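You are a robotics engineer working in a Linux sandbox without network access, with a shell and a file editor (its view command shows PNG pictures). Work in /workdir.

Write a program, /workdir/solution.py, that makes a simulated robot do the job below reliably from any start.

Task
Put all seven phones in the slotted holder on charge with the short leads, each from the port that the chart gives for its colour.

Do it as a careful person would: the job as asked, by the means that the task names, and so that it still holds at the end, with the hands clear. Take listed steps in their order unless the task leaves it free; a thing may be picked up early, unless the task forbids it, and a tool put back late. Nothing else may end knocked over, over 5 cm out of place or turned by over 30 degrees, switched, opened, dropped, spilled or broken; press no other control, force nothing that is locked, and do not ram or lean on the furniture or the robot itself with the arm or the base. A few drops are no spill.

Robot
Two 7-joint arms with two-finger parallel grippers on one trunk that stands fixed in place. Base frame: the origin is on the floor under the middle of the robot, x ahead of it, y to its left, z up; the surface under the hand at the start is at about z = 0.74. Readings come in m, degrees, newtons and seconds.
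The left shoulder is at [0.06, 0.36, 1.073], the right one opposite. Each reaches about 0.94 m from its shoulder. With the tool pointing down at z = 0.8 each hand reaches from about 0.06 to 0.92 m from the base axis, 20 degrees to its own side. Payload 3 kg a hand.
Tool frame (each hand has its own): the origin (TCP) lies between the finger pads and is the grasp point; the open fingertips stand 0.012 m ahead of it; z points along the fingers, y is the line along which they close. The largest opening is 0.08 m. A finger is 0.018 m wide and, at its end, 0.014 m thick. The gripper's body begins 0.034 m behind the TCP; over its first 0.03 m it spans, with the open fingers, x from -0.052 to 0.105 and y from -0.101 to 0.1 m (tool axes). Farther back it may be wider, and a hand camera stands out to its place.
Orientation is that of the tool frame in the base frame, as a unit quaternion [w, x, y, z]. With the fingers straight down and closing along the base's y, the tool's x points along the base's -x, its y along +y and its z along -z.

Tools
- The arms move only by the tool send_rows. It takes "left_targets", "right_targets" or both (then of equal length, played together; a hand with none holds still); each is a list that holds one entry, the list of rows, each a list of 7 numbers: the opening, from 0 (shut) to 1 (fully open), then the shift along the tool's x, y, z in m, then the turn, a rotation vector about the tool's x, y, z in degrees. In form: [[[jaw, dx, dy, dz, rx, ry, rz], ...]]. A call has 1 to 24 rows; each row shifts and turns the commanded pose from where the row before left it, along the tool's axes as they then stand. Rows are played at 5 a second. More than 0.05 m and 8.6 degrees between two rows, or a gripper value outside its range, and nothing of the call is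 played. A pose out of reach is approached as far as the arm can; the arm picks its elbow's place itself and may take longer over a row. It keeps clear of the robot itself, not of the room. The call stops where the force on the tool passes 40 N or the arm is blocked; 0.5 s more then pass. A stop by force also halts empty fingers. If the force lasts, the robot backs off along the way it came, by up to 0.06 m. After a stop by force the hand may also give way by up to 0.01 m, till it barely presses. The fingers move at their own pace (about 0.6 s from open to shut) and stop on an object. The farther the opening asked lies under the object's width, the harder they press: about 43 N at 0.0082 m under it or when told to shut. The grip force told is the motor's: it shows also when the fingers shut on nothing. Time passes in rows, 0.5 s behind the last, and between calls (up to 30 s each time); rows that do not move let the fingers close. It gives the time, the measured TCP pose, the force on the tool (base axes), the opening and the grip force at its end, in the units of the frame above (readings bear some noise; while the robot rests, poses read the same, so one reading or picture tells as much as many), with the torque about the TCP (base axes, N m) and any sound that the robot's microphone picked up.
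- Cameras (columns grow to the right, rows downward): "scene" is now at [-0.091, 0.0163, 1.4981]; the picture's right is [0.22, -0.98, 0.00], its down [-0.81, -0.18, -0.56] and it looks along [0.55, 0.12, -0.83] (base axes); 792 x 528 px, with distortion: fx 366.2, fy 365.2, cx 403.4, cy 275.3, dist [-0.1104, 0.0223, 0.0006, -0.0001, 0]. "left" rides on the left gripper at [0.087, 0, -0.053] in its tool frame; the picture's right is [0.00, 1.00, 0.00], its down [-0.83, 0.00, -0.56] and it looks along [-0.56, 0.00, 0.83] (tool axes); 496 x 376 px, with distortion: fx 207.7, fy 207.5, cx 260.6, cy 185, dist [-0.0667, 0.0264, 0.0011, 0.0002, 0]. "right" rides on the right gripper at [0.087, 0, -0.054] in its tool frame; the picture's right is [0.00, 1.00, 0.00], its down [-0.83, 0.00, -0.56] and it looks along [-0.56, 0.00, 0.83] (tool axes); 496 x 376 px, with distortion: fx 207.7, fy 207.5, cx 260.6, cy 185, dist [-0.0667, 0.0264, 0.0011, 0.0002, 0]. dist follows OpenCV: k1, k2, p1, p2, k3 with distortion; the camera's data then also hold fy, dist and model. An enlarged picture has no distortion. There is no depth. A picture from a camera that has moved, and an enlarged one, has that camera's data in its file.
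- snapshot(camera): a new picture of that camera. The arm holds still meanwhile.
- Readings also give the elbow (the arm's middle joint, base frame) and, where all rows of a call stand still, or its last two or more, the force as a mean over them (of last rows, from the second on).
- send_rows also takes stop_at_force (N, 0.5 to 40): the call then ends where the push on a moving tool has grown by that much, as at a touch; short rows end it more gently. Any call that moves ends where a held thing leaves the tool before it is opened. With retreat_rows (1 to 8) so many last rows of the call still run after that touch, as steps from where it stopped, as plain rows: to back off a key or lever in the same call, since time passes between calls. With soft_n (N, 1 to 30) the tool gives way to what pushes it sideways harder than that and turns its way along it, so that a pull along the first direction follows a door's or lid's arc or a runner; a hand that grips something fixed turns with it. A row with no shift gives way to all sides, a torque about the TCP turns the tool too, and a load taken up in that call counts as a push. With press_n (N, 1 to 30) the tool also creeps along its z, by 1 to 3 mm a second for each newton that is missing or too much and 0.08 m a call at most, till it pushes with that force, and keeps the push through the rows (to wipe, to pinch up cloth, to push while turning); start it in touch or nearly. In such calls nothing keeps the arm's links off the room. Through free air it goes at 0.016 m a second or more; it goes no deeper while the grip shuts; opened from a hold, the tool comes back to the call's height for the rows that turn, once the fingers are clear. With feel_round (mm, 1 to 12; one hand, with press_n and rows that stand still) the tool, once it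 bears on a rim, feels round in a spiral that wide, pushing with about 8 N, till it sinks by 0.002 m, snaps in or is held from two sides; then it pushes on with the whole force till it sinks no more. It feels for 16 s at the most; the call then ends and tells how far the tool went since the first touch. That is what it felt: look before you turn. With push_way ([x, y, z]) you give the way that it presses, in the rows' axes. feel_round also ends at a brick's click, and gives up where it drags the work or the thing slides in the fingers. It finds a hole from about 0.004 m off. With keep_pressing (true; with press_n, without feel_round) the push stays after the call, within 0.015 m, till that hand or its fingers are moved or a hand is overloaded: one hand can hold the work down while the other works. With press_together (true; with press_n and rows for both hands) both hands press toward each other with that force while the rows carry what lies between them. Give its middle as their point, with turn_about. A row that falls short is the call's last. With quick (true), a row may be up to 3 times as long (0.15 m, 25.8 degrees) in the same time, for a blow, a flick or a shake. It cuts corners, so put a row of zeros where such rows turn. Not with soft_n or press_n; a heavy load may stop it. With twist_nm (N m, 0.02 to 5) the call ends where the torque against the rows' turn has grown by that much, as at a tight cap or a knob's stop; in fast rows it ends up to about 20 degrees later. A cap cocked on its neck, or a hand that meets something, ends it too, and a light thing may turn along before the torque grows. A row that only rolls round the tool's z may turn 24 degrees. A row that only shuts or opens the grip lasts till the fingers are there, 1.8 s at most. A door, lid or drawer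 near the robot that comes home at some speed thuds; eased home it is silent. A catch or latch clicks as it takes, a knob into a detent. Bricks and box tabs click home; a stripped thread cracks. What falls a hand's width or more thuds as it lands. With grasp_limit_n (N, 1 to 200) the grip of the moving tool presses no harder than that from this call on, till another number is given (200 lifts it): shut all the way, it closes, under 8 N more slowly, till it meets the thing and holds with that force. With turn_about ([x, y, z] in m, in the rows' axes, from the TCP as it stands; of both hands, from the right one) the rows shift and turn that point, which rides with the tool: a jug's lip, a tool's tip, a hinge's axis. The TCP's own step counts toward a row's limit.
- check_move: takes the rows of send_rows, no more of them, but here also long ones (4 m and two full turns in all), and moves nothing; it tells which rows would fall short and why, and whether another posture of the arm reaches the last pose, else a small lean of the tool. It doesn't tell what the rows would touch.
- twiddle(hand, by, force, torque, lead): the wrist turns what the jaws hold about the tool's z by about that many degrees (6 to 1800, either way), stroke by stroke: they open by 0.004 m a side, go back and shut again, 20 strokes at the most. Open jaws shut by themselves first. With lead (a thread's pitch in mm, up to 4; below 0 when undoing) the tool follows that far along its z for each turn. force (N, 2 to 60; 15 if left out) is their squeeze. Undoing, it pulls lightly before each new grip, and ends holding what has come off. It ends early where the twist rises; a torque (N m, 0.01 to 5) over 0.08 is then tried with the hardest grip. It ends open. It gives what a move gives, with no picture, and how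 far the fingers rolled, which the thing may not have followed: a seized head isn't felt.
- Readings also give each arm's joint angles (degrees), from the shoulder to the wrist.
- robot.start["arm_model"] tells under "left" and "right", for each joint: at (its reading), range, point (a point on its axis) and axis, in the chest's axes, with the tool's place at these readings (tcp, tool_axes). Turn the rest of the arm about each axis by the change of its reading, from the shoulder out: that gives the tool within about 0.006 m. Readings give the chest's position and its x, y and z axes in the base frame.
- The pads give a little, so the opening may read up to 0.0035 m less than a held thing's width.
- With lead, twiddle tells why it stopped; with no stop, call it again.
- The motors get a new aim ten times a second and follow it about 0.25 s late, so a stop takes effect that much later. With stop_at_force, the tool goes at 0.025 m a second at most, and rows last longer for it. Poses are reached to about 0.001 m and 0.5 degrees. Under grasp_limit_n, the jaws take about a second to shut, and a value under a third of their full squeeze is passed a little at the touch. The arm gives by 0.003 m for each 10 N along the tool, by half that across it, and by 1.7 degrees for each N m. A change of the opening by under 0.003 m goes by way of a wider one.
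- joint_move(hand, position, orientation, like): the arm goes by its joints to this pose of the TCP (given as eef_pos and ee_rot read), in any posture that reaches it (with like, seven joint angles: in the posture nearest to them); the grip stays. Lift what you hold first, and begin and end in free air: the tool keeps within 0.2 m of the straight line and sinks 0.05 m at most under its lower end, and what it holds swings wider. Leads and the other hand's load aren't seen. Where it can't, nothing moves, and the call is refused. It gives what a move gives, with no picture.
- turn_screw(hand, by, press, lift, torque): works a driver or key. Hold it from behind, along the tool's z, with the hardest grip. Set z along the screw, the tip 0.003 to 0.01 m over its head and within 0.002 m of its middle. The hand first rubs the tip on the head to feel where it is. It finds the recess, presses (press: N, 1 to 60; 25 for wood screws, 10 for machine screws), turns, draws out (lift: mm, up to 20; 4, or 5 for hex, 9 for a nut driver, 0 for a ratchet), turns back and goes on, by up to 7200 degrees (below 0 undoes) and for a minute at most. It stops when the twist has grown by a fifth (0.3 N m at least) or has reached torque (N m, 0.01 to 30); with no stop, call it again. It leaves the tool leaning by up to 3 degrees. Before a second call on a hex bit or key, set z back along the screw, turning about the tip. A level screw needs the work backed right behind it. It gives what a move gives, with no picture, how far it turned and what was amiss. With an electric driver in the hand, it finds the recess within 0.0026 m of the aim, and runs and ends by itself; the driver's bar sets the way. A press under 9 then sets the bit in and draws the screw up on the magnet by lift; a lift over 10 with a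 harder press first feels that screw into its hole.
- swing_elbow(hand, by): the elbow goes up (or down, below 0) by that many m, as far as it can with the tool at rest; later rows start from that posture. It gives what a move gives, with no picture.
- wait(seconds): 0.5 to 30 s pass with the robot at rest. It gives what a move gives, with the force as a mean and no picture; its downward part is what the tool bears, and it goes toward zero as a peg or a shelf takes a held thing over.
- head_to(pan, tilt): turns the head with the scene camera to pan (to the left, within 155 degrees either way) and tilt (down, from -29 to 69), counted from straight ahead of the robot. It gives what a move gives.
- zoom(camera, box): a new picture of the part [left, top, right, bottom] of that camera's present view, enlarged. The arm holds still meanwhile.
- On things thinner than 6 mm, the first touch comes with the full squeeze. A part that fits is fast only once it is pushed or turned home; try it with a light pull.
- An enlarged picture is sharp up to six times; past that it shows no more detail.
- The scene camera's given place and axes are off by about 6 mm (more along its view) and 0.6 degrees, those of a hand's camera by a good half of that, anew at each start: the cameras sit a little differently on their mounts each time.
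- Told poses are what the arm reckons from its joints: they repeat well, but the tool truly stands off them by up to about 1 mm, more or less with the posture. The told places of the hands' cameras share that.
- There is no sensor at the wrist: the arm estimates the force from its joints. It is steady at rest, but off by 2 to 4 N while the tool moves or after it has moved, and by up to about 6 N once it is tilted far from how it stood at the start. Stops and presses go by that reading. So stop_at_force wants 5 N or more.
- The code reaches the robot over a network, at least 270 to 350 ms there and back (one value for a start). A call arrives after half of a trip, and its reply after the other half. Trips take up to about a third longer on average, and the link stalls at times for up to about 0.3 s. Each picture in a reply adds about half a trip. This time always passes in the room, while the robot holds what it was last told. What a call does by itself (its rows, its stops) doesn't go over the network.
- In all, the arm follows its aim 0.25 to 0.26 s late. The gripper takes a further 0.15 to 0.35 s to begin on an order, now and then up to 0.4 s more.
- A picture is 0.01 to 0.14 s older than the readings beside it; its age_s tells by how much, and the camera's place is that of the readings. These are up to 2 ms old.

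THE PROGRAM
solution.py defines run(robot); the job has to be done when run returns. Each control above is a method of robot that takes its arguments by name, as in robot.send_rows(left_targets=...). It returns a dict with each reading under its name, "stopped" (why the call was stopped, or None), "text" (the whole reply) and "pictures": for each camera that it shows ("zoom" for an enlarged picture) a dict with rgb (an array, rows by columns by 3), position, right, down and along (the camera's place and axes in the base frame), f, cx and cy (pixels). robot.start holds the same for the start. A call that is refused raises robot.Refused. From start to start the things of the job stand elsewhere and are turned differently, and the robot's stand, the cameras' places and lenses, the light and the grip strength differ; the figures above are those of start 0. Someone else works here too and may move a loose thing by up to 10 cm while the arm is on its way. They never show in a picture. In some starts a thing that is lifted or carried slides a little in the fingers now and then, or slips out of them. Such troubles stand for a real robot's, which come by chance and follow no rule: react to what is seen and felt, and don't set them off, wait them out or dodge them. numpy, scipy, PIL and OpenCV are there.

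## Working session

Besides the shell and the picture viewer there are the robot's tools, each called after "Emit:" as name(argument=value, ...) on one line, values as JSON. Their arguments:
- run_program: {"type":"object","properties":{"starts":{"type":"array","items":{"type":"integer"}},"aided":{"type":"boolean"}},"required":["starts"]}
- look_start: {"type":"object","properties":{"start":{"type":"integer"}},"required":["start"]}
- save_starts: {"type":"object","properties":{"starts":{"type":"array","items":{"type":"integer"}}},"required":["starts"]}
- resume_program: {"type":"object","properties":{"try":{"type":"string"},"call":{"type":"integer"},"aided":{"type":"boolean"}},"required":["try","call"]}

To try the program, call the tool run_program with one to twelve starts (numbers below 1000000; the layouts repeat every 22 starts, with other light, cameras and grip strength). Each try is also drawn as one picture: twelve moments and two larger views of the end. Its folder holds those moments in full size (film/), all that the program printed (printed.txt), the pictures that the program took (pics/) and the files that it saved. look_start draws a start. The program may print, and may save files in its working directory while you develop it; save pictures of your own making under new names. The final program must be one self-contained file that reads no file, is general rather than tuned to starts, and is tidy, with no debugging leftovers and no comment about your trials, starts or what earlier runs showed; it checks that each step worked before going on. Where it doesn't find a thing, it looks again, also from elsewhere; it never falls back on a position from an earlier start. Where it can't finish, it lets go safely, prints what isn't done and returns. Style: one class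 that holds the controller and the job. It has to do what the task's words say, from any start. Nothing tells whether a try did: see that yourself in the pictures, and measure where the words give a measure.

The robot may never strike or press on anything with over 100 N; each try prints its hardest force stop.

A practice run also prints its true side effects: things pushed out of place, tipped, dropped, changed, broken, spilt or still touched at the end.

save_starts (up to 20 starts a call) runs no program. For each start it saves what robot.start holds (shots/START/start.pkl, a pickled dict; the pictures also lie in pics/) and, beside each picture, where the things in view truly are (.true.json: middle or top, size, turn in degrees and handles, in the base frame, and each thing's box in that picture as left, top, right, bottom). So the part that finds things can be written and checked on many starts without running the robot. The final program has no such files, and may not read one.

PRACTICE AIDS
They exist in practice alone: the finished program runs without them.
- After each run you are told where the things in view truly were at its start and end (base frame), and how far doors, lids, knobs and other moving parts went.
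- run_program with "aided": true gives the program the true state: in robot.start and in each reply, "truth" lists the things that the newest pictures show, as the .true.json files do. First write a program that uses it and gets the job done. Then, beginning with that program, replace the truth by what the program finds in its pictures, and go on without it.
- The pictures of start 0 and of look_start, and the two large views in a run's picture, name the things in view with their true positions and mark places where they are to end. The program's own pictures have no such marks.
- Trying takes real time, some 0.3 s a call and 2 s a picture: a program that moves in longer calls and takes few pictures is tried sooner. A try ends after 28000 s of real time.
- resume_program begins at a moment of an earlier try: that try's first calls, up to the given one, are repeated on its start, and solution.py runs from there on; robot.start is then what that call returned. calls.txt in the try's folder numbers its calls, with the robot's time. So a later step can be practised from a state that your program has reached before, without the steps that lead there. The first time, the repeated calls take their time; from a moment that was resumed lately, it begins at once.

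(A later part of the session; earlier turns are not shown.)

```bash
cd /workdir && wc -l src/*.py dev.py && cat mk.sh && cat src/a_head.py && cat dev.py
```

```text
  205 src/a_head.py
  297 src/b_plug.py
  252 src/c_robot.py
  201 src/d_station.py
  440 src/e_leads.py
    4 src/z_run.py
   42 dev.py
 1441 total
#!/bin/bash
cd /workdir; cat src/*.py > main.py; cat main.py $@ > solution.py; python3 -m py_compile solution.py && wc -l solution.py
"""Puts the seven phones on charge, lead by lead.

The plugs lie flat but go in upright. So one hand lifts a lead by one end, the
other takes the plug that hangs below, and then they change roles. Both plugs
are then held by their flats from behind and are pushed home one after the other.
Lengths are in metres, angles in degrees, poses are 4 x 4 matrices.
A plug's frame lies at its shoulder: z to the tip, x across its width.
The station's frame lies at the middle port: x to the phones, y to port 1.
"""
import functools
import itertools

import cv2
import numpy as np
from scipy.optimize import least_squares, linear_sum_assignment
from scipy.spatial.transform import Rotation

X, Y, Z = np.eye(3)
HANDS = ("left", "right")
SIDE = {"left": 1, "right": -1}
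OTHER = {"left": "right", "right": "left"}
DOWN = np.diag([-1.0, 1.0, -1.0])
FULL_OPENING = 0.08
FINGER_TIP = 0.012
FINGER_HALF = 0.009
FINGER_THICK = 0.014
LEAN = 45
GRIP_FRONT = -0.0102
TABLE_HEIGHT = 0.74
POSTURES = np.array([[15, 10, 5, 130, 0, 50, 20], [40, 10, -12, 130, 12, 50, 20], [-10, 10, 22, 130, -12, 50, 20],
                     [65, 10, -30, 130, 25, 50, 20], [-45, 75, 77, 128, -132, 70, 97], [-20, 65, 70, 115, -115, 65, 85],
                     [115, -70, -105, 140, -135, 60, 90]])

COUNT = 7
PITCH = 0.038
SOCKET_ROW = np.array([0.066, 0.0, 0.0782])
MAT_LEVEL = -0.0616
PORT_HALF = (0.0062, 0.0025)
SOCKET_HALF = (0.0043, 0.0015)
PLUGS = {
    "wide": {"width": 0.016, "thick": 0.008, "length": 0.022, "shell": (0.012, 0.0045, 0.009)},
    "slim": {"width": 0.012, "thick": 0.0065, "length": 0.020, "shell": (0.0084, 0.0026, 0.0065)},
}
OTHER_END = {"wide": "slim", "slim": "wide"}
RELIEF = 0.007
PLAN_HEIGHT = 0.003
CABLE_RADIUS = 0.002
COLOURS = {
    "red": (190, 45, 40), "orange": (225, 120, 35), "yellow": (225, 195, 45),
    "green": (55, 145, 70), "purple": (110, 60, 170), "white": (225, 225, 220),
    "black": (40, 40, 42),
}


def pose(position=(0, 0, 0), axes=np.eye(3)):
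    matrix = np.eye(4)
    matrix[:3, :3], matrix[:3, 3] = axes, position
    return matrix


def inverse(matrix):
    return pose(-matrix[:3, :3].T @ matrix[:3, 3], matrix[:3, :3].T)


def unit(vector):
    return np.asarray(vector, float) / np.linalg.norm(vector)


def turn(axis, degrees):
    return Rotation.from_rotvec(unit(axis) * np.radians(degrees)).as_matrix()


def axes_of(z, y):
    """Right-handed axes with the given z, and y as near to the given one as can be."""
    z = unit(z)
    y = unit(y - z * np.dot(y, z))
    return np.stack([np.cross(y, z), y, z], axis=1)


def shifted(matrix, shift):
    return pose(shift) @ matrix


def nudge(change):
    """The pose of a shift and a rotation vector (radians), given as six numbers."""
    return pose(change[:3], cv2.Rodrigues(np.asarray(change[3:], float))[0])


def carry(matrix, points):
    return np.asarray(points, float) @ matrix[:3, :3].T + matrix[:3, 3]


def rotation_between(a, b):
    return Rotation.from_matrix(a[:3, :3].T @ b[:3, :3]).as_rotvec()


def gap(a, b):
    """Distance and angle between two poses."""
    return np.linalg.norm(a[:3, 3] - b[:3, 3]), np.degrees(np.linalg.norm(rotation_between(a, b)))


def between(a, b, share):
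    axes = a[:3, :3] @ cv2.Rodrigues(rotation_between(a, b) * share)[0]
    return pose(a[:3, 3] + (b[:3, 3] - a[:3, 3]) * share, axes)


def steps_between(a, b, step, swing):
    distance, angle = gap(a, b)
    return max(1, int(np.ceil(max(distance / step, angle / swing))))


def routes(a, b):
    """Ways for a hand between two poses: straight, upright in between, and the long way round."""
    (ax, ay), (bx, by) = a[:2, 1], b[:2, 1]
    swing = np.degrees(np.arctan2(ax * by - ay * bx, ax * bx + ay * by))
    yield [b]
    for total in (swing, swing - np.copysign(360, swing)):
        yield [pose(between(a, b, share)[:3, 3], turn(Z, total * share) @ axes_of(-Z, a[:3, 1]))
               for share in (1 / 3, 2 / 3)] + [b]


def camera_pose(picture):
    return pose(picture["position"], axes_of(picture["along"], np.asarray(picture["down"])))


def project(view, points):
    local = carry(inverse(view["pose"]), points)
    return local[..., :2] / np.maximum(local[..., 2:], 1e-3) * view["f"] + view["centre"]


def rays(view, pixels):
    flat = (np.asarray(pixels, float) - view["centre"]) / view["f"]
    return np.concatenate([flat, np.ones_like(flat[..., :1])], axis=-1) @ view["pose"][:3, :3].T


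def sample(image, pixels, outside=None):
    """The image's values at a grid of pixel positions."""
    pixels = np.asarray(pixels, np.float32)
    border = cv2.BORDER_REPLICATE if outside is None else cv2.BORDER_CONSTANT
    return cv2.remap(image, pixels[..., 0], pixels[..., 1], cv2.INTER_LINEAR,
                     borderMode=border, borderValue=outside or 0)


def in_picture(view, pixels, margin=0):
    size = np.array(view["rgb"].shape[1::-1])
    return ((pixels >= margin) & (pixels <= size - 1 - margin)).all(axis=-1)


def disc(radius):
    size = 2 * int(round(radius)) + 1
    return cv2.getStructuringElement(cv2.MORPH_ELLIPSE, (size, size))


def box_corners(half_x, half_y, low, high):
    return np.array(list(itertools.product((-half_x, half_x), (-half_y, half_y), (low, high))))


def grid(plane, xs, ys):
    """Points of a plane: rows along its x, columns along its y."""
    xs, ys = np.meshgrid(xs, ys, indexing="ij")
    return carry(plane, np.stack([xs, ys, np.zeros_like(xs)], axis=-1))


def span(half, step):
    count = int(round(half / step))
    return np.arange(-count, count + 1) * step


def peak(scores):
    """Row and column of the highest score, to a fraction of a cell."""
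    row, column = np.unravel_index(scores.argmax(), scores.shape)

    def fraction(line, at):
        if not 0 < at < len(line) - 1:
            return at
        before, top, after = line[at - 1:at + 2]
        return at + 0.5 * (before - after) / min(before - 2 * top + after, -1e-9)
    return np.array([fraction(scores[:, column], row), fraction(scores[row], column)])


def slot_match(patch, half, step, rim):
    """How well a dark slot with a lighter rim fits at each cell of a rectified patch."""
    inside = [np.clip((size - abs(span(size + rim, step))) / (2 * step) + 0.5, 0, 1) for size in half]
    template = (1 - np.outer(*inside)).astype(np.float32)
    margins = [(size // 2, size // 2) for size in template.shape]
    return cv2.matchTemplate(np.pad(patch, margins, "edge"), template, cv2.TM_CCOEFF_NORMED)


def colour_costs(colours):
    """Unlikeness of RGB samples to each named colour, whatever the brightness."""
    def features(rgb):
        rgb = np.log(np.asarray(rgb, float) + 12)
        level = rgb.mean(axis=-1, keepdims=True)
        return np.concatenate([rgb - level, 0.6 * level], axis=-1)
    seen, known = features(colours), features(list(COLOURS.values()))
    seen = seen - seen.mean(axis=0) + known.mean(axis=0)
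    return np.linalg.norm(seen[:, None] - known[None], axis=2)


def name_colours(colours):
    """One name each for seven RGB samples, and the worst unlikeness."""
    costs = colour_costs(colours)
    rows, columns = linear_sum_assignment(costs)
    return [list(COLOURS)[column] for column in columns], costs[rows, columns].max()


import pickle,time,traceback,re
np.set_printoptions(precision=1,suppress=True,linewidth=250,legacy='1.25')
_n=[0]; _c=[None]; _log=open('log.txt','w'); _calls=open('moves.txt','w')
def log(*a):
    if _c[0] is None: return
    print('%5.0f #%d'%(_c[0].state['t'],_c[0].robot.n),*a,file=_log,flush=True)
def keep(name,views,*rest):
    _n[0]+=1; c=_c[0]
    vs=[{k:v for k,v in w.items() if k!='white'} for w in views]
    for v in vs: v['rgb']=cv2.imencode('.jpg',v['rgb'][:,:,::-1],[1,96])[1]
    pickle.dump(dict(views=vs,rest=rest,station=c.station,sockets=c.sockets,corr=c.correction,mount=c.mount,state={k:v for k,v in c.state.items() if k not in('pictures','arm_model')}),open('k%03d_%s.pkl'%(_n[0],name),'wb'))
_truth=[None]; LAST=5
def truth(c,p):
    if _truth[0] is None: return
    T=[t for t in _truth[0] if 'plug' in str(t.get('name',''))]
    if T:
        key=[k for k in T[0] if k in('centre',)][0]
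        t=min(T,key=lambda t:np.linalg.norm(np.array(t[key])-p)); log('    truth',((np.array(t[key])-p)*1000).round(1),'yaw',t.get('yaw'),'tilt',t.get('tilt'))
class Spy:
    def __init__(s,r): s.r=r; s.n=0; s.start=r.start; s.Refused=r.Refused
    def __getattr__(s,name):
        f=getattr(s.r,name)
        def g(**k):
            s.n+=1
            try: o=f(**k)
            except Exception as e:
                print(s.n,name,'REFUSED',e,file=_calls,flush=True); raise
            if o.get('truth'): _truth[0]=o['truth']
            if 'pop' in o.get('text','') or 'thud' in o.get('text',''): log('HEARD',re.findall(r'heard[^\n]*',o['text']))
            if 'left_joint angles' in o:
                hs=[h for h in HANDS if h+'_targets' in k or k.get('hand')==h]
                heard=re.findall(r'heard[^\n]*',o['text'])
                print(s.n,'%.1f'%o['t'],name[:5],*['%s n%d p%s q%s F%s w%.4f'%(h[0],len(k.get(h+'_targets',[[]])[0]),np.round(o[h+'_eef_pos'],3).tolist(),np.round(o[h+'_joint angles']).astype(int).tolist(),o[h+'_wrist_force'],o[h+'_width']) for h in hs],(o['stopped'] or '')[:110],*heard,'FAR' if 'as far as the arm can' in o['text'] else '',file=_calls,flush=True)
            return o
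        return g
def run(robot):
    c=_c[0]=Charging(Spy(robot)); t0=time.time()
    try: c.run()
    except Exception as e:
        log(traceback.format_exc()[-900:]); print('EXC',repr(e)[:200])
    print('real time %.0f'%(time.time()-t0))
```

```bash
cd /workdir && cat src/b_plug.py
```

```text
def balanced(rgb):
    """A picture, smoothed and scaled so that its white things read 1 in all channels."""
    rgb = cv2.GaussianBlur(rgb.astype(np.float32), (0, 0), 0.6)
    least = rgb.min(axis=2)
    low, high = np.percentile(least, [98, 99.5])
    return rgb / np.maximum(np.median(rgb[(least >= low) & (least <= high)], axis=0), 1)


def whiteness(rgb):
    """About 1 on a lit plug or cable, about 0 on anything dark or coloured."""
    rgb = balanced(rgb)
    return np.clip(1.7 * rgb.min(axis=2) - 0.7 * rgb.max(axis=2), 0.04, 1.1)


def greyness(rgb):
    """About 1 on a plug or cable, lit or in shade, about 0 on the mat and on anything coloured."""
    rgb = cv2.GaussianBlur(balanced(rgb), (0, 0), 0.6) + 0.01
    return np.clip((0.5 - abs(np.log(rgb[..., 0] / rgb[..., 2]))) / 0.35, 0.04, 1)


@functools.cache
def plug_parts(kind):
    """Corner points of a plug's convex parts: body, strain relief, shell, start of the cable."""
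    size, rounding = PLUGS[kind], 0.0012
    ball = np.array([unit(way) for way in itertools.product((-1, 0, 1), repeat=3) if any(way)])
    core = box_corners(size["width"] / 2 - rounding, size["thick"] / 2 - rounding,
                       rounding - size["length"], -rounding)
    angles = np.radians(np.arange(0, 360, 30))
    ring = np.stack([np.cos(angles), np.sin(angles), 0 * angles], axis=1)
    rear, end = -Z * size["length"], -Z * (size["length"] + RELIEF)
    return ((core[:, None] + ball * rounding).reshape(-1, 3),
            np.vstack([ring * 0.003 + rear, ring * 0.0024 + end]),
            box_corners(size["shell"][0] / 2, size["shell"][1] / 2, 0, size["shell"][2]),
            np.vstack([ring * CABLE_RADIUS + end, ring * CABLE_RADIUS + end - Z * 0.01]))


def hull_of(view, points):
    """The points that make the outline of a convex thing in a view, and their pixels."""
    pixels = project(view, points)
    order = cv2.convexHull(pixels.astype(np.float32), returnPoints=False)[:, 0]
    return points[order], pixels[order]


def outward(pixels):
    sides = np.roll(pixels, -1, axis=0) - pixels
    lengths = np.maximum(np.hypot(*sides.T), 1e-9)
    return sides[:, ::-1] * [1, -1] / lengths[:, None], lengths


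def plug_outline(view, plug, kind):
    """Points on the outline of a plug's white parts, with their outward ways in the picture."""
    scale = view["f"] / np.linalg.norm(plug[:3, 3] - view["pose"][:3, 3])
    hulls = [hull_of(view, carry(plug, part)) for part in plug_parts(kind)]
    covers = hulls + [hull_of(view, cover) for cover in view.get("covers", [])]
    outline = []
    for index, (points, pixels) in enumerate(hulls[:3 if "shade" in view else 2]):
        normals, lengths = outward(pixels)
        ends = np.cumsum(lengths)
        places = np.arange(0, ends[-1], 0.0009 * scale)
        side = np.searchsorted(ends, places, "right")
        back = ((ends[side] - places) / lengths[side])[:, None]
        spots = points[side] * back + np.roll(points, -1, axis=0)[side] * (1 - back)
        seen = project(view, spots)
        free = in_picture(view, seen, 3)
        for _, cover in covers[:index] + covers[index + 1:]:
            free &= ((seen[:, None] - cover) * outward(cover)[0]).sum(axis=2).max(axis=1) > 0.0004 * scale
        outline.append((spots[free], normals[side][free]))
    return np.vstack([part[0] for part in outline]), np.vstack([part[1] for part in outline]), scale


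def edge_drops(view, pixels, across):
    """How much the picture changes at these pixels as it does at a plug's edge, going out along a way."""
    inner, outer = (np.sqrt(sample(view["white"], pixels + way)) for way in (-across, across))
    if "shade" not in view:
        return inner - outer
    overlap = inner * outer * abs(sample(view["shade"], pixels + across) - sample(view["shade"], pixels - across))
    return np.maximum(0.6 * (inner - outer), overlap)


def outline_edges(view, plug, kind, reach):
    """For each outline point: how far out the nearest white-to-dark edge lies (m), and its strength."""
    points, normals, scale = plug_outline(view, plug, kind)
    if not len(points):
        return points, normals, np.zeros(0), np.zeros(0), scale
    step = max(0.00012, 0.5 / scale)
    offsets, across = span(reach, step), normals[:, None] * scale
    drops = edge_drops(view, project(view, points)[:, None] + across * offsets[:, None], across * 2 * step)
    drops = cv2.blur(drops, (3, 1))
    best = (drops * (1 - 0.6 * (offsets / (reach + step)) ** 2)).argmax(axis=1)
    return points, normals, offsets[best], np.clip(drops[np.arange(len(best)), best] / 0.3, 0, 1), scale


def fit_plug(views, plug, kind, freedom, slack=0.0001):
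    """Fits a plug's pose to its outline in the views; gives it and the share of the outline that is there.

    freedom says how far the guess may be off: along its own axes (m) and about them (degrees).
    slack says how far each view may be off by itself (m, at the plug).
    """
    def moved():
        return [dict(view, centre=view["centre"] + slip * view["f"] / gap(plug, view["pose"])[0])
                for view, slip in zip(views, change[6:].reshape(-1, 2))]

    centre = pose(-Z * PLUGS[kind]["length"] / 2)
    guess, change = plug @ centre, np.zeros(6 + 2 * len(views))
    stiffness = np.diag((0.002 / np.r_[freedom[:3], np.radians(freedom[3:]), [slack] * 2 * len(views)]) ** 2)
    for reach in (0.003, 0.002, 0.0015, 0.001, 0.0007, 0.0007):
        normal, pull = stiffness.copy(), -stiffness @ change
        for view, own in zip(moved(), np.eye(len(views))):
            points, ways, offsets, strengths, scale = outline_edges(view, plug, kind, reach)
            sight = points - view["pose"][:3, 3]
            depth = sight @ view["pose"][:3, 2]
            across = ways @ view["pose"][:3, :2].T
            across = across - np.outer((across * sight).sum(axis=1) / depth, view["pose"][:3, 2])
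            across = (across * (view["f"] / scale / depth)[:, None]) @ guess[:3, :3]
            levers = carry(inverse(guess), points) - change[:3]
            slopes = np.hstack([across, np.cross(levers, across), np.kron(own, ways)])
            weights = strengths ** 2 / (1 + (2 * offsets / reach) ** 2)
            normal += slopes.T @ (slopes * weights[:, None])
            pull += slopes.T @ (offsets * weights)
        change = change + np.linalg.solve(normal, pull)
        plug = guess @ nudge(change[:6]) @ inverse(centre)
    trust = np.exp(-(change[6:].reshape(-1, 2) ** 2).sum(axis=1) / 0.004 ** 2)
    fit_plug.last = ([outline_share(view, plug, kind) for view in moved()], change[6:] * 1000, moved()) if slack > 0.001 else 0  # DBG
    return plug, float(np.mean(trust * [outline_share(view, plug, kind) for view in moved()]))


def outline_share(view, plug, kind):
    """How well a plug shows in a view, 0 to 1: its sides, its two ends, and nothing white ahead of it."""
    points, ways, offsets, strengths, scale = outline_edges(view, plug, kind, 0.0015)
    if len(offsets) < 15:
        return 0.0
    size = PLUGS[kind]
    there = strengths * np.exp(-0.5 * (offsets / (0.0004 + 0.7 / scale)) ** 2)
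    along = carry(inverse(plug), points)[:, 2]
    weights = np.where((along > -0.001) | (along < 0.001 - size["length"]), 1.6, 1.0)
    ahead = carry(plug, [[[x, 0, size["shell"][2] + z] for x in (-0.002, 0, 0.002) for z in (0.004, 0.006)]])
    blocked = np.mean(sample(view["white"], project(view, ahead), 0) > 0.4)
    inside = project(view, points[along > -size["length"]]) - ways[along > -size["length"]] * 0.0011 * scale
    filled = np.mean(sample(view["white"], inside[None], 0) > 0.25) if len(inside) else 0
    return float(np.average(there, weights=weights) * (1 - 0.2 * blocked) * min(1, filled / 0.9))


def lying(kind, middle, heading, roll=0.0):
    """The pose of a plug that rests with its middle over this point of a level surface."""
    size = PLUGS[kind]
    axes = turn(Z, heading) @ axes_of(X, Z) @ turn(Z, roll)
    height = (abs(axes[2, 0]) * size["width"] + abs(axes[2, 1]) * size["thick"]) / 2
    return pose(middle + Z * height + axes[:, 2] * size["length"] / 2, axes)


def middle_of(plug, kind):
    return carry(plug, -Z * PLUGS[kind]["length"] / 2)


def plug_template(sight, plug, kind, step):
    """Weights that score how well a plug near the origin fits the x-y plane, seen along this line of sight."""
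    count = 2 * int(0.03 / step) + 1
    masks = []
    for part in plug_parts(kind):
        points = carry(plug, part)
        flat = points[:, :2] - np.outer(points[:, 2], sight[:2] / sight[2])
        corners = cv2.convexHull(np.round((flat[:, ::-1] / step + count // 2) * 16).astype(np.int32))
        masks.append(cv2.fillConvexPoly(np.zeros((count, count), np.uint8), corners, 1, shift=4))
    body, relief, shell, cable = masks
    inside = cv2.erode(body, disc(1)) + 1.5 * (relief | cable) * (1 - body) + 0.4 * shell * (1 - body)
    whole = body | relief | shell | cable
    ring = cv2.dilate(body | relief | shell, disc(0.0025 / step)) * (1 - whole)
    ring = ring * (1 + 1.5 * cv2.dilate(shell, disc(0.003 / step)))
    return (inside / inside.sum() - ring / ring.sum()).astype(np.float32)


def find_plugs(view, plane, xs, ys, kinds):
    """The plugs resting on a part of a level plane, as (share of outline seen, kind, pose)."""
    step = xs[1] - xs[0]
    pixels = project(view, grid(shifted(plane, Z * PLAN_HEIGHT), xs, ys))
    plan = np.clip((sample(view["white"], pixels, 0) - 0.28) / 0.2, 0, 1)
    sight = carry(inverse(plane), view["pose"][:3, 3]) - [xs.mean(), ys.mean(), 0]
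    guesses = []
    for kind in kinds:
        options = list(itertools.product(range(0, 360, 12), (0, 45, 90, 135)))
        templates = (plug_template(sight, lying(kind, -Z * PLAN_HEIGHT, *option), kind, step) for option in options)
        scores = np.array([cv2.filter2D(plan, -1, template, borderType=cv2.BORDER_CONSTANT) for template in templates])
        best = scores.max(axis=0)
        for row, column in np.argwhere((best == cv2.dilate(best, disc(0.004 / step))) & (best > 0.52)):
            near = scores[:, max(row - 2, 0):row + 3, max(column - 2, 0):column + 3].max(axis=(1, 2))
            for roll, choice in enumerate(near.reshape(-1, 4).argmax(axis=0)):
                if near[4 * choice + roll] > best[row, column] - 0.15:
                    middle = np.array([xs[row], ys[column], 0])
                    guesses.append((kind, plane @ lying(kind, middle, *options[4 * choice + roll])))
    fitted = []
    for kind, guess in guesses:
        plug, share = fit_plug([view], guess, kind, (0.004, 0.002, 0.004, 8, 10, 20))
        fitted.append((share, kind, plug))
    for _, kind, plug in distinct(found for found in fitted if 0.5 < found[0] < 0.85):
        plug, share = fit_plug([view], plug @ pose(-Z * PLUGS[kind]["length"], turn(Y, 180)), kind,
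                               (0.004, 0.002, 0.004, 8, 10, 20))
        fitted.append((share, kind, plug))
    return distinct(found for found in fitted if found[0] > 0.45)


def distinct(plugs, lead=0.2):
    """The sightings, best first, without those that lie on a better like one or on one better by the lead."""
    kept = []
    for found in sorted(plugs, key=lambda found: -found[0]):
        share, kind, plug = found[:3]
        rivals = [other for other in kept
                  if other[0] > share + lead or other[1] == kind and other[2][:3, 2] @ plug[:3, 2] > 0.5]
        if all(np.linalg.norm(middle_of(plug, kind) - middle_of(other[2], other[1])) > 0.013 for other in rivals):
            kept.append(found)
    return kept


def area_scores(view, plane, sides, plugs, kind):
    """For plugs at a plane's origin: how well they cover grey, with none round them, when shifted on the plane."""
    plan = sample(view["white"], project(view, grid(plane, sides, sides)), 0)
    for plug in plugs:
        yield cv2.filter2D(plan, -1, plug_template(Z, inverse(plane) @ plug, kind, sides[1] - sides[0]))


def edge_scores(view, plane, sides, plugs, kind):
    """For plugs at a plane's origin: how well their outlines lie on edges, when shifted on the plane."""
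    shifts = project(view, grid(plane, sides, sides)).reshape(-1, 2) - project(view, plane[:3, 3])
    for plug in plugs:
        points, normals, scale = plug_outline(view, plug, kind)
        pixels = project(view, np.vstack([points[::2], plane[:3, 3]]))[:, None] + shifts
        drops = edge_drops(view, pixels, np.vstack([normals[::2], [0, 0]])[:, None] * scale * 0.0006)
        yield np.clip(drops, -0.2, 0.3).mean(axis=0).reshape(len(sides), -1)


def fit_hanging(views, guess, kind, scorer, reach, cell, turns):
    """The best fit to a plug that hangs near a point, from the places and turns that score highest."""
    shifts = np.stack(np.meshgrid(*[span(reach, cell)] * 3), axis=-1).reshape(len(span(reach, cell)), -1, 3)
    plugs = [pose(guess, turn(Z, yaw) @ DOWN @ turn(X, tip) @ turn(Y, lean)) @ pose(Z * PLUGS[kind]["length"] / 2)
             for yaw, tip, lean in turns]
    sides, scores = span(1.8 * reach, 0.001), 0
    for view in views:
        sight = view["pose"][:3, 3] - guess
        plane = pose(guess, axes_of(sight, Z))
        local = shifts @ plane[:3, :3]
        places = (local[..., 1::-1] / (1 - local[..., 2:] / np.linalg.norm(sight)) - sides[0]) / 0.001
        scores += np.array([sample(score, places) for score in scorer(view, plane, sides, plugs, kind)])
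    shifts, scores, fits = shifts.reshape(-1, 3), scores.reshape(len(plugs), -1), []
    for _ in range(8):
        option, place = np.unravel_index(scores.argmax(), scores.shape)
        fits.append(fit_plug(views, shifted(plugs[option], shifts[place]), kind, (0.006,) * 3 + (10, 10, 25), 0.0012))
        scores[:, np.linalg.norm(shifts - shifts[place], axis=1) < 2.1 * cell] = -9
    return max(fits, key=lambda fit: fit[1])


def find_hanging(views, guess, kind):
    """The plug that hangs tip down with its middle near a point: its pose and the share of its outline seen."""
    turns = [(yaw, *tilt) for yaw in range(0, 180, 30) for tilt in ((0, 0), (18, 0), (-18, 0), (0, 18), (0, -18))]
    rough = fit_hanging(views, guess, kind, area_scores, 0.046, 0.002, turns)
    turns = itertools.product(range(0, 180, 18), (-11, 0, 11), (-11, 0, 11))
    fine = fit_hanging(views, middle_of(rough[0], kind), kind, edge_scores, 0.007, 0.001, turns)
    return max(rough, fine, key=lambda fit: fit[1])


def rear_grip():
    """Tool pose in a plug's frame for a grip on its flats from behind, the hand leaning to its -x side."""
    axes = axes_of(turn(Y, LEAN) @ Z, -Y)
    corner = GRIP_FRONT - FINGER_HALF * np.sin(np.radians(LEAN))
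    return pose(Z * corner - axes[:, 2] * FINGER_TIP, axes)


def hand_boxes(opening):
    """The hand as boxes in the tool frame: middles and half sizes."""
    boxes = [((-0.026, 0.026), (-0.101, 0.101), (-0.11, -0.034)),
             ((-0.052, 0.0), (-0.026, 0.026), (-0.11, -0.046)),
             ((0.07, 0.105), (-0.017, 0.017), (-0.085, -0.044)),
             ((0.03, 0.09), (-0.01, 0.01), (-0.13, -0.07)),
             ((-0.048, 0.048), (-0.048, 0.048), (-0.26, -0.11))]
    for side in (-1, 1):
        boxes += [((-FINGER_HALF, FINGER_HALF), (side * opening / 2, side * (opening / 2 + thick)), reach)
                  for thick, reach in ((FINGER_THICK, (-0.008, FINGER_TIP)), (0.026, (-0.034, -0.008)))]
    boxes = np.array(boxes)
    return boxes.mean(axis=2), abs(np.diff(boxes, axis=2)[..., 0]) / 2


@functools.cache
def hand_points(opening):
    """Points along the edges of the hand's boxes."""
    points = []
    for middle, half in zip(*hand_boxes(opening)):
        for axis in range(3):
            lines = [np.linspace(-size, size, int(size / 0.005) + 2 if index == axis else 2)
                     for index, size in enumerate(half)]
            points += [middle + point for point in itertools.product(*lines)]
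    return np.array(points)


def box_distance(points, middles, halves):
    """The least distance from the points to the boxes; below 0 inside one."""
    out = abs(points[:, None] - middles) - halves
    return (np.linalg.norm(np.maximum(out, 0), axis=2) + np.minimum(out.max(axis=2), 0)).min()
```

```bash
cd /workdir && cat src/c_robot.py
```

```text
class Charging:
    """The controller and the job. A step that fails raises RuntimeError and is tried anew."""

    def __init__(self, robot):
        self.robot = robot
        self.state = robot.start
        self.aim = {hand: self.tool(hand) for hand in HANDS}
        self.opening = {hand: self.state[hand + "_width"] for hand in HANDS}
        self.lens = dict(robot.start["pictures"])
        self.mount = {hand: inverse(self.tool(hand)) @ camera_pose(self.lens[hand]) for hand in HANDS}
        self.correction = {camera: np.zeros(6) for camera in self.lens}
        chest = pose(self.state["chest position"], np.array(self.state["chest axes"]).T)
        self.arm = {hand: self.arm_model(robot.start["arm_model"][hand], chest) for hand in HANDS}
        self.station = None
        self.sockets = None
        self.targets = None
        self.held = {}
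        self.trail = {}
        self.seated = set()
        self.tried = []

    # Arm kinematics

    @staticmethod
    def arm_model(model, chest):
        axes = np.array(model["tool_axes"])
        return {
            "at": np.radians(model["at"]),
            "range": np.radians(model["range"]),
            "points": carry(chest, model["point"]),
            "axes": np.array([chest[:3, :3] @ unit(axis) for axis in model["axis"]]),
            "tool": chest @ pose(model["tcp"], axes_of(axes[2], axes[1])),
        }

    def forward(self, hand, joints):
        """Tool pose, joint places and Jacobian at these joint angles (radians)."""
        arm = self.arm[hand]
        spin, shift, points, axes = np.eye(3), np.zeros(3), [], []
        for point, axis, angle in zip(arm["points"], arm["axes"], joints - arm["at"]):
            points.append(spin @ point + shift)
            axes.append(spin @ axis)
            spin = spin @ cv2.Rodrigues(axis * angle)[0]
            shift = points[-1] - spin @ point
        tool = pose(shift, spin) @ arm["tool"]
        points, axes = np.array(points), np.array(axes)
        return tool, points, np.vstack([np.cross(axes, tool[:3, 3] - points).T, axes.T])

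    def solve(self, hand, goal, joints, rounds):
        """Joint angles near the given ones for a pose, the error left, and the joint places."""
        for _ in range(rounds):
            tool, points, jacobian = self.forward(hand, joints)
            error = np.r_[goal[:3, 3] - tool[:3, 3], tool[:3, :3] @ rotation_between(tool, goal)]
            if abs(error).max() < 1e-3:
                break
            change = jacobian.T @ np.linalg.solve(jacobian @ jacobian.T + 2e-4 * np.eye(6), error)
            joints = np.clip(joints + change * min(1, 0.3 / abs(change).max()), *self.arm[hand]["range"].T)
        return joints, abs(error).max(), points

    def strain(self, hand, joints, path):
        """How awkward a path is from these joint angles: 0 is easy, over 1 cannot be done."""
        low, high = self.arm[hand]["range"].T
        here, worst = self.forward(hand, joints)[0], 0.0
        for goal in path:
            count = steps_between(here, goal, 0.05, 10)
            for step in range(1, count + 1):
                before = joints
                joints, error, points = self.solve(hand, between(here, goal, step / count), joints, 8)
                if error > 0.004:
                    return 2.0
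                margin = np.degrees(np.minimum(joints - low, high - joints)) * [1, 1, 1, 3, 1, 1, 1]
                worst = max(worst, 1 - margin.min() / 45, (75 - np.degrees(joints[3])) / 45,
                            min(0.9, np.degrees(abs(joints - before).max()) / 45), (1.2 - points[3, 2]) / 0.25,
                            (0.33 - np.hypot(*points[3, :2])) / 0.16)
            here = goal
        return worst

    def postures(self, hand, path):
        """Joint angles to begin a path with, each with the strain on that path."""
        heading = np.degrees(np.arctan2(-SIDE[hand] * path[0][1, 0], -path[0][0, 0]))
        heading = (heading + 250) % 360 - 250
        for index, seed in enumerate(POSTURES):
            joints, error, _ = self.solve(hand, path[0], np.radians(seed + np.eye(7)[6] * heading), 40)
            if error < 0.002:
                yield self.strain(hand, joints, path) + 0.01 * index, joints

    def posture_for(self, hand, path):
        """An easy one of those postures, else the least awkward one."""
        best = (2.0, None)
        for option in self.postures(hand, path):
            best = min(best, option, key=lambda option: option[0])
            if best[0] < 0.35:
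                break
        return best

    def stages(self, hand, goal, joints, play):
        """Poses with joint angles that lead to a goal and its posture, within some play of the straight way."""
        start, first = self.aim[hand], self.joints(hand)
        for count in range(1, 8):
            stages = [(start, first)]
            for share in np.arange(1, count + 1) / count:
                place = between(start, goal, share)
                angles, error, _ = self.solve(hand, place, first + (joints - first) * share, 30)
                halfway = self.forward(hand, (stages[-1][1] + angles) / 2)[0]
                if error > 0.002 or gap(halfway, between(stages[-1][0], place, 0.5))[0] > play:
                    break
                stages.append((place, angles))
            else:
                return stages[1:]
        return None

    # Motion

    def tool(self, hand):
        w, x, y, z = self.state[hand + "_ee_rot"]
        return pose(self.state[hand + "_eef_pos"], Rotation.from_quat([x, y, z, w]).as_matrix())

    def joints(self, hand):
        return np.radians(self.state[hand + "_joint angles"])

    def width(self, hand):
        return self.state[hand + "_width"]

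    def row(self, hand, a, b):
        shift = (inverse(a) @ b)[:3, 3]
        numbers = [min(1.0, self.opening[hand] / FULL_OPENING), *shift, *np.degrees(rotation_between(a, b))]
        return [float(number) for number in numbers]

    def send(self, rows, **options):
        """Plays rows; tells whether all were played in full."""
        try:
            self.state = self.robot.send_rows(**{hand + "_targets": [rows[hand]] for hand in rows}, **options)
        except self.robot.Refused as refusal:
            raise RuntimeError(f"a move was refused: {refusal}")
        return not self.state["stopped"] and "as far as the arm can" not in self.state["text"]

    def travel(self, paths, step=0.045, swing=8.0, **options):
        """Takes hands along their lists of poses, together; tells whether they got there."""
        tracks = {hand: [self.aim[hand]] for hand in paths}
        for stage in range(max(map(len, paths.values()))):
            legs = {hand: (tracks[hand][-1], path[min(stage, len(path) - 1)]) for hand, path in paths.items()}
            count = max(steps_between(a, b, step, swing) for a, b in legs.values())
            for hand, (a, b) in legs.items():
                tracks[hand] += [between(a, b, (index + 1) / count) for index in range(count)]
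        rows = {hand: [self.row(hand, a, b) for a, b in zip(track, track[1:])] for hand, track in tracks.items()}
        arrived = all(self.send({hand: rows[hand][first:first + 24] for hand in rows}, **options)
                      for first in range(0, max(map(len, rows.values())), 24))
        for hand, track in tracks.items():
            distance, angle = gap(track[-1], self.tool(hand))
            self.aim[hand] = track[-1] if arrived and distance < 0.002 and angle < 1.5 else self.tool(hand)
        return arrived

    def go(self, hand, *path, **options):
        self.go_both({hand: path}, **options)

    def go_both(self, paths, **options):
        if not self.travel(paths, **options):
            raise RuntimeError(f"a move ended early: {self.state['stopped'] or 'out of reach'}")

    def jump(self, hand, goal, *onward):
        """Takes a hand through free air to a pose, in a posture that suits the poses to follow."""
        strain, joints = self.posture_for(hand, [goal, *onward])
        if strain > 1:
            raise RuntimeError(f"the {hand} arm does not reach")
        self.glide(hand, goal, joints)

    def glide(self, hand, goal, joints):
        play = max(0.035, 0.25 * gap(self.aim[hand], goal)[0])
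        for stage in self.stages(hand, goal, joints, play) or [(goal, joints)]:
            self.move_joints(hand, *stage)

    def move_joints(self, hand, goal, joints):
        x, y, z, w = Rotation.from_matrix(goal[:3, :3]).as_quat()
        try:
            self.state = self.robot.joint_move(
                hand=hand, position=goal[:3, 3].tolist(), orientation=[float(v) for v in (w, x, y, z)],
                like=np.degrees(joints).tolist())
        except self.robot.Refused as refusal:
            raise RuntimeError(f"a move was refused: {refusal}")
        log("  like off", np.degrees(self.joints(hand) - joints).round()) if abs(self.joints(hand) - joints).max() > 0.1 else 0  # DBG
        self.aim[hand] = self.tool(hand) if self.state["stopped"] else goal
        if self.state["stopped"]:
            raise RuntimeError(f"a move ended early: {self.state['stopped']}")

    def bring(self, hand, goal, *onward):
        """Carries a load to a pose, by the way of turning and in the posture that suit the poses to follow.

        Gives the poses and joint angles that lead back.
        """
        trail = [(self.aim[hand], self.joints(hand))]
        options = [(self.strain(hand, self.joints(hand), route + list(onward)) + 0.05 * index, route, [])
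                   for index, route in enumerate(routes(self.aim[hand], goal))]
        if min(option[0] for option in options) > 0.65:
            for strain, posture in self.postures(hand, [goal, *onward]):
                stages = self.stages(hand, goal, posture, 0.03) if strain < 1 else None
                if stages:
                    options.append((strain + 0.02 * len(stages), [], stages))
        strain, route, stages = min(options, key=lambda option: option[0])
        log("  bring", hand, "%.2f" % strain, len(route) if route else "stages %d" % len(stages)) if strain > 0.6 or stages else 0  # DBG
        if route:
            self.go(hand, *route, step=0.035)
        for stage in stages:
            self.move_joints(hand, *stage)
        return (trail + stages[:-1])[::-1]

    def grip(self, hand, opening):
        self.opening[hand] = opening
        self.send({hand: [self.row(hand, pose(), pose())]})

    def rest(self, hand):
        middle = 0 if self.station is None else round(self.station[1, 3], 1)
        goal = pose([0.45, middle + 0.45 * SIDE[hand], 1.08], DOWN)
        if gap(goal, self.tool(hand))[0] > 0.01:
            self.jump(hand, goal)

    # Pictures

    def mounted(self, camera):
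        """Where a camera is now, as the robot tells it."""
        return camera_pose(self.lens[camera]) if camera == "scene" else self.tool(camera) @ self.mount[camera]

    def look(self, camera, points, margin=0.0):
        """An enlarged picture that holds these points and a margin round them."""
        lens = self.lens[camera]
        size = np.array(lens["rgb"].shape[1::-1], float)
        local = carry(inverse(self.mounted(camera) @ nudge(self.correction[camera])), np.atleast_2d(points))
        depth = np.maximum(local[:, 2:], 0.02)
        flat = np.clip(local[:, :2] / depth, -1.5, 1.5)
        radius = (flat ** 2).sum(axis=1, keepdims=True)
        k1, k2 = lens.get("dist", (0, 0))[:2]
        pixels = flat * (1 + k1 * radius + k2 * radius ** 2) * lens["f"] + [lens["cx"], lens["cy"]]
        low = (pixels - margin / depth * lens["f"]).min(axis=0)
        high = (pixels + margin / depth * lens["f"]).max(axis=0)
        half = size / 2 * np.clip(((high - low) / size).max(), 1 / 6, 1)
        middle = np.clip((low + high) / 2, half, size - half)
        box = [int(round(edge)) for edge in (*(middle - half), *(middle + half))]
        picture = self.robot.zoom(camera=camera, box=box)["pictures"]["zoom"]
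        return self.corrected({"camera": camera, "told": camera_pose(picture), "rgb": picture["rgb"],
                               "f": picture["f"], "centre": np.array([picture["cx"], picture["cy"]])})

    def corrected(self, view, correction=None):
        correction = self.correction[view["camera"]] if correction is None else correction
        return dict(view, pose=view["told"] @ nudge(correction))

    def viewpoint(self, hand, target, axes, distance):
        """The tool pose that gives its camera these axes and puts the target straight ahead."""
        return pose(target - axes[:, 2] * distance, axes) @ inverse(self.mount[hand])

    def turn_head(self, pan, tilt):
        self.state = self.robot.head_to(pan=float(pan), tilt=float(tilt))
        self.lens["scene"] = self.robot.snapshot(camera="scene")["pictures"]["scene"]
```

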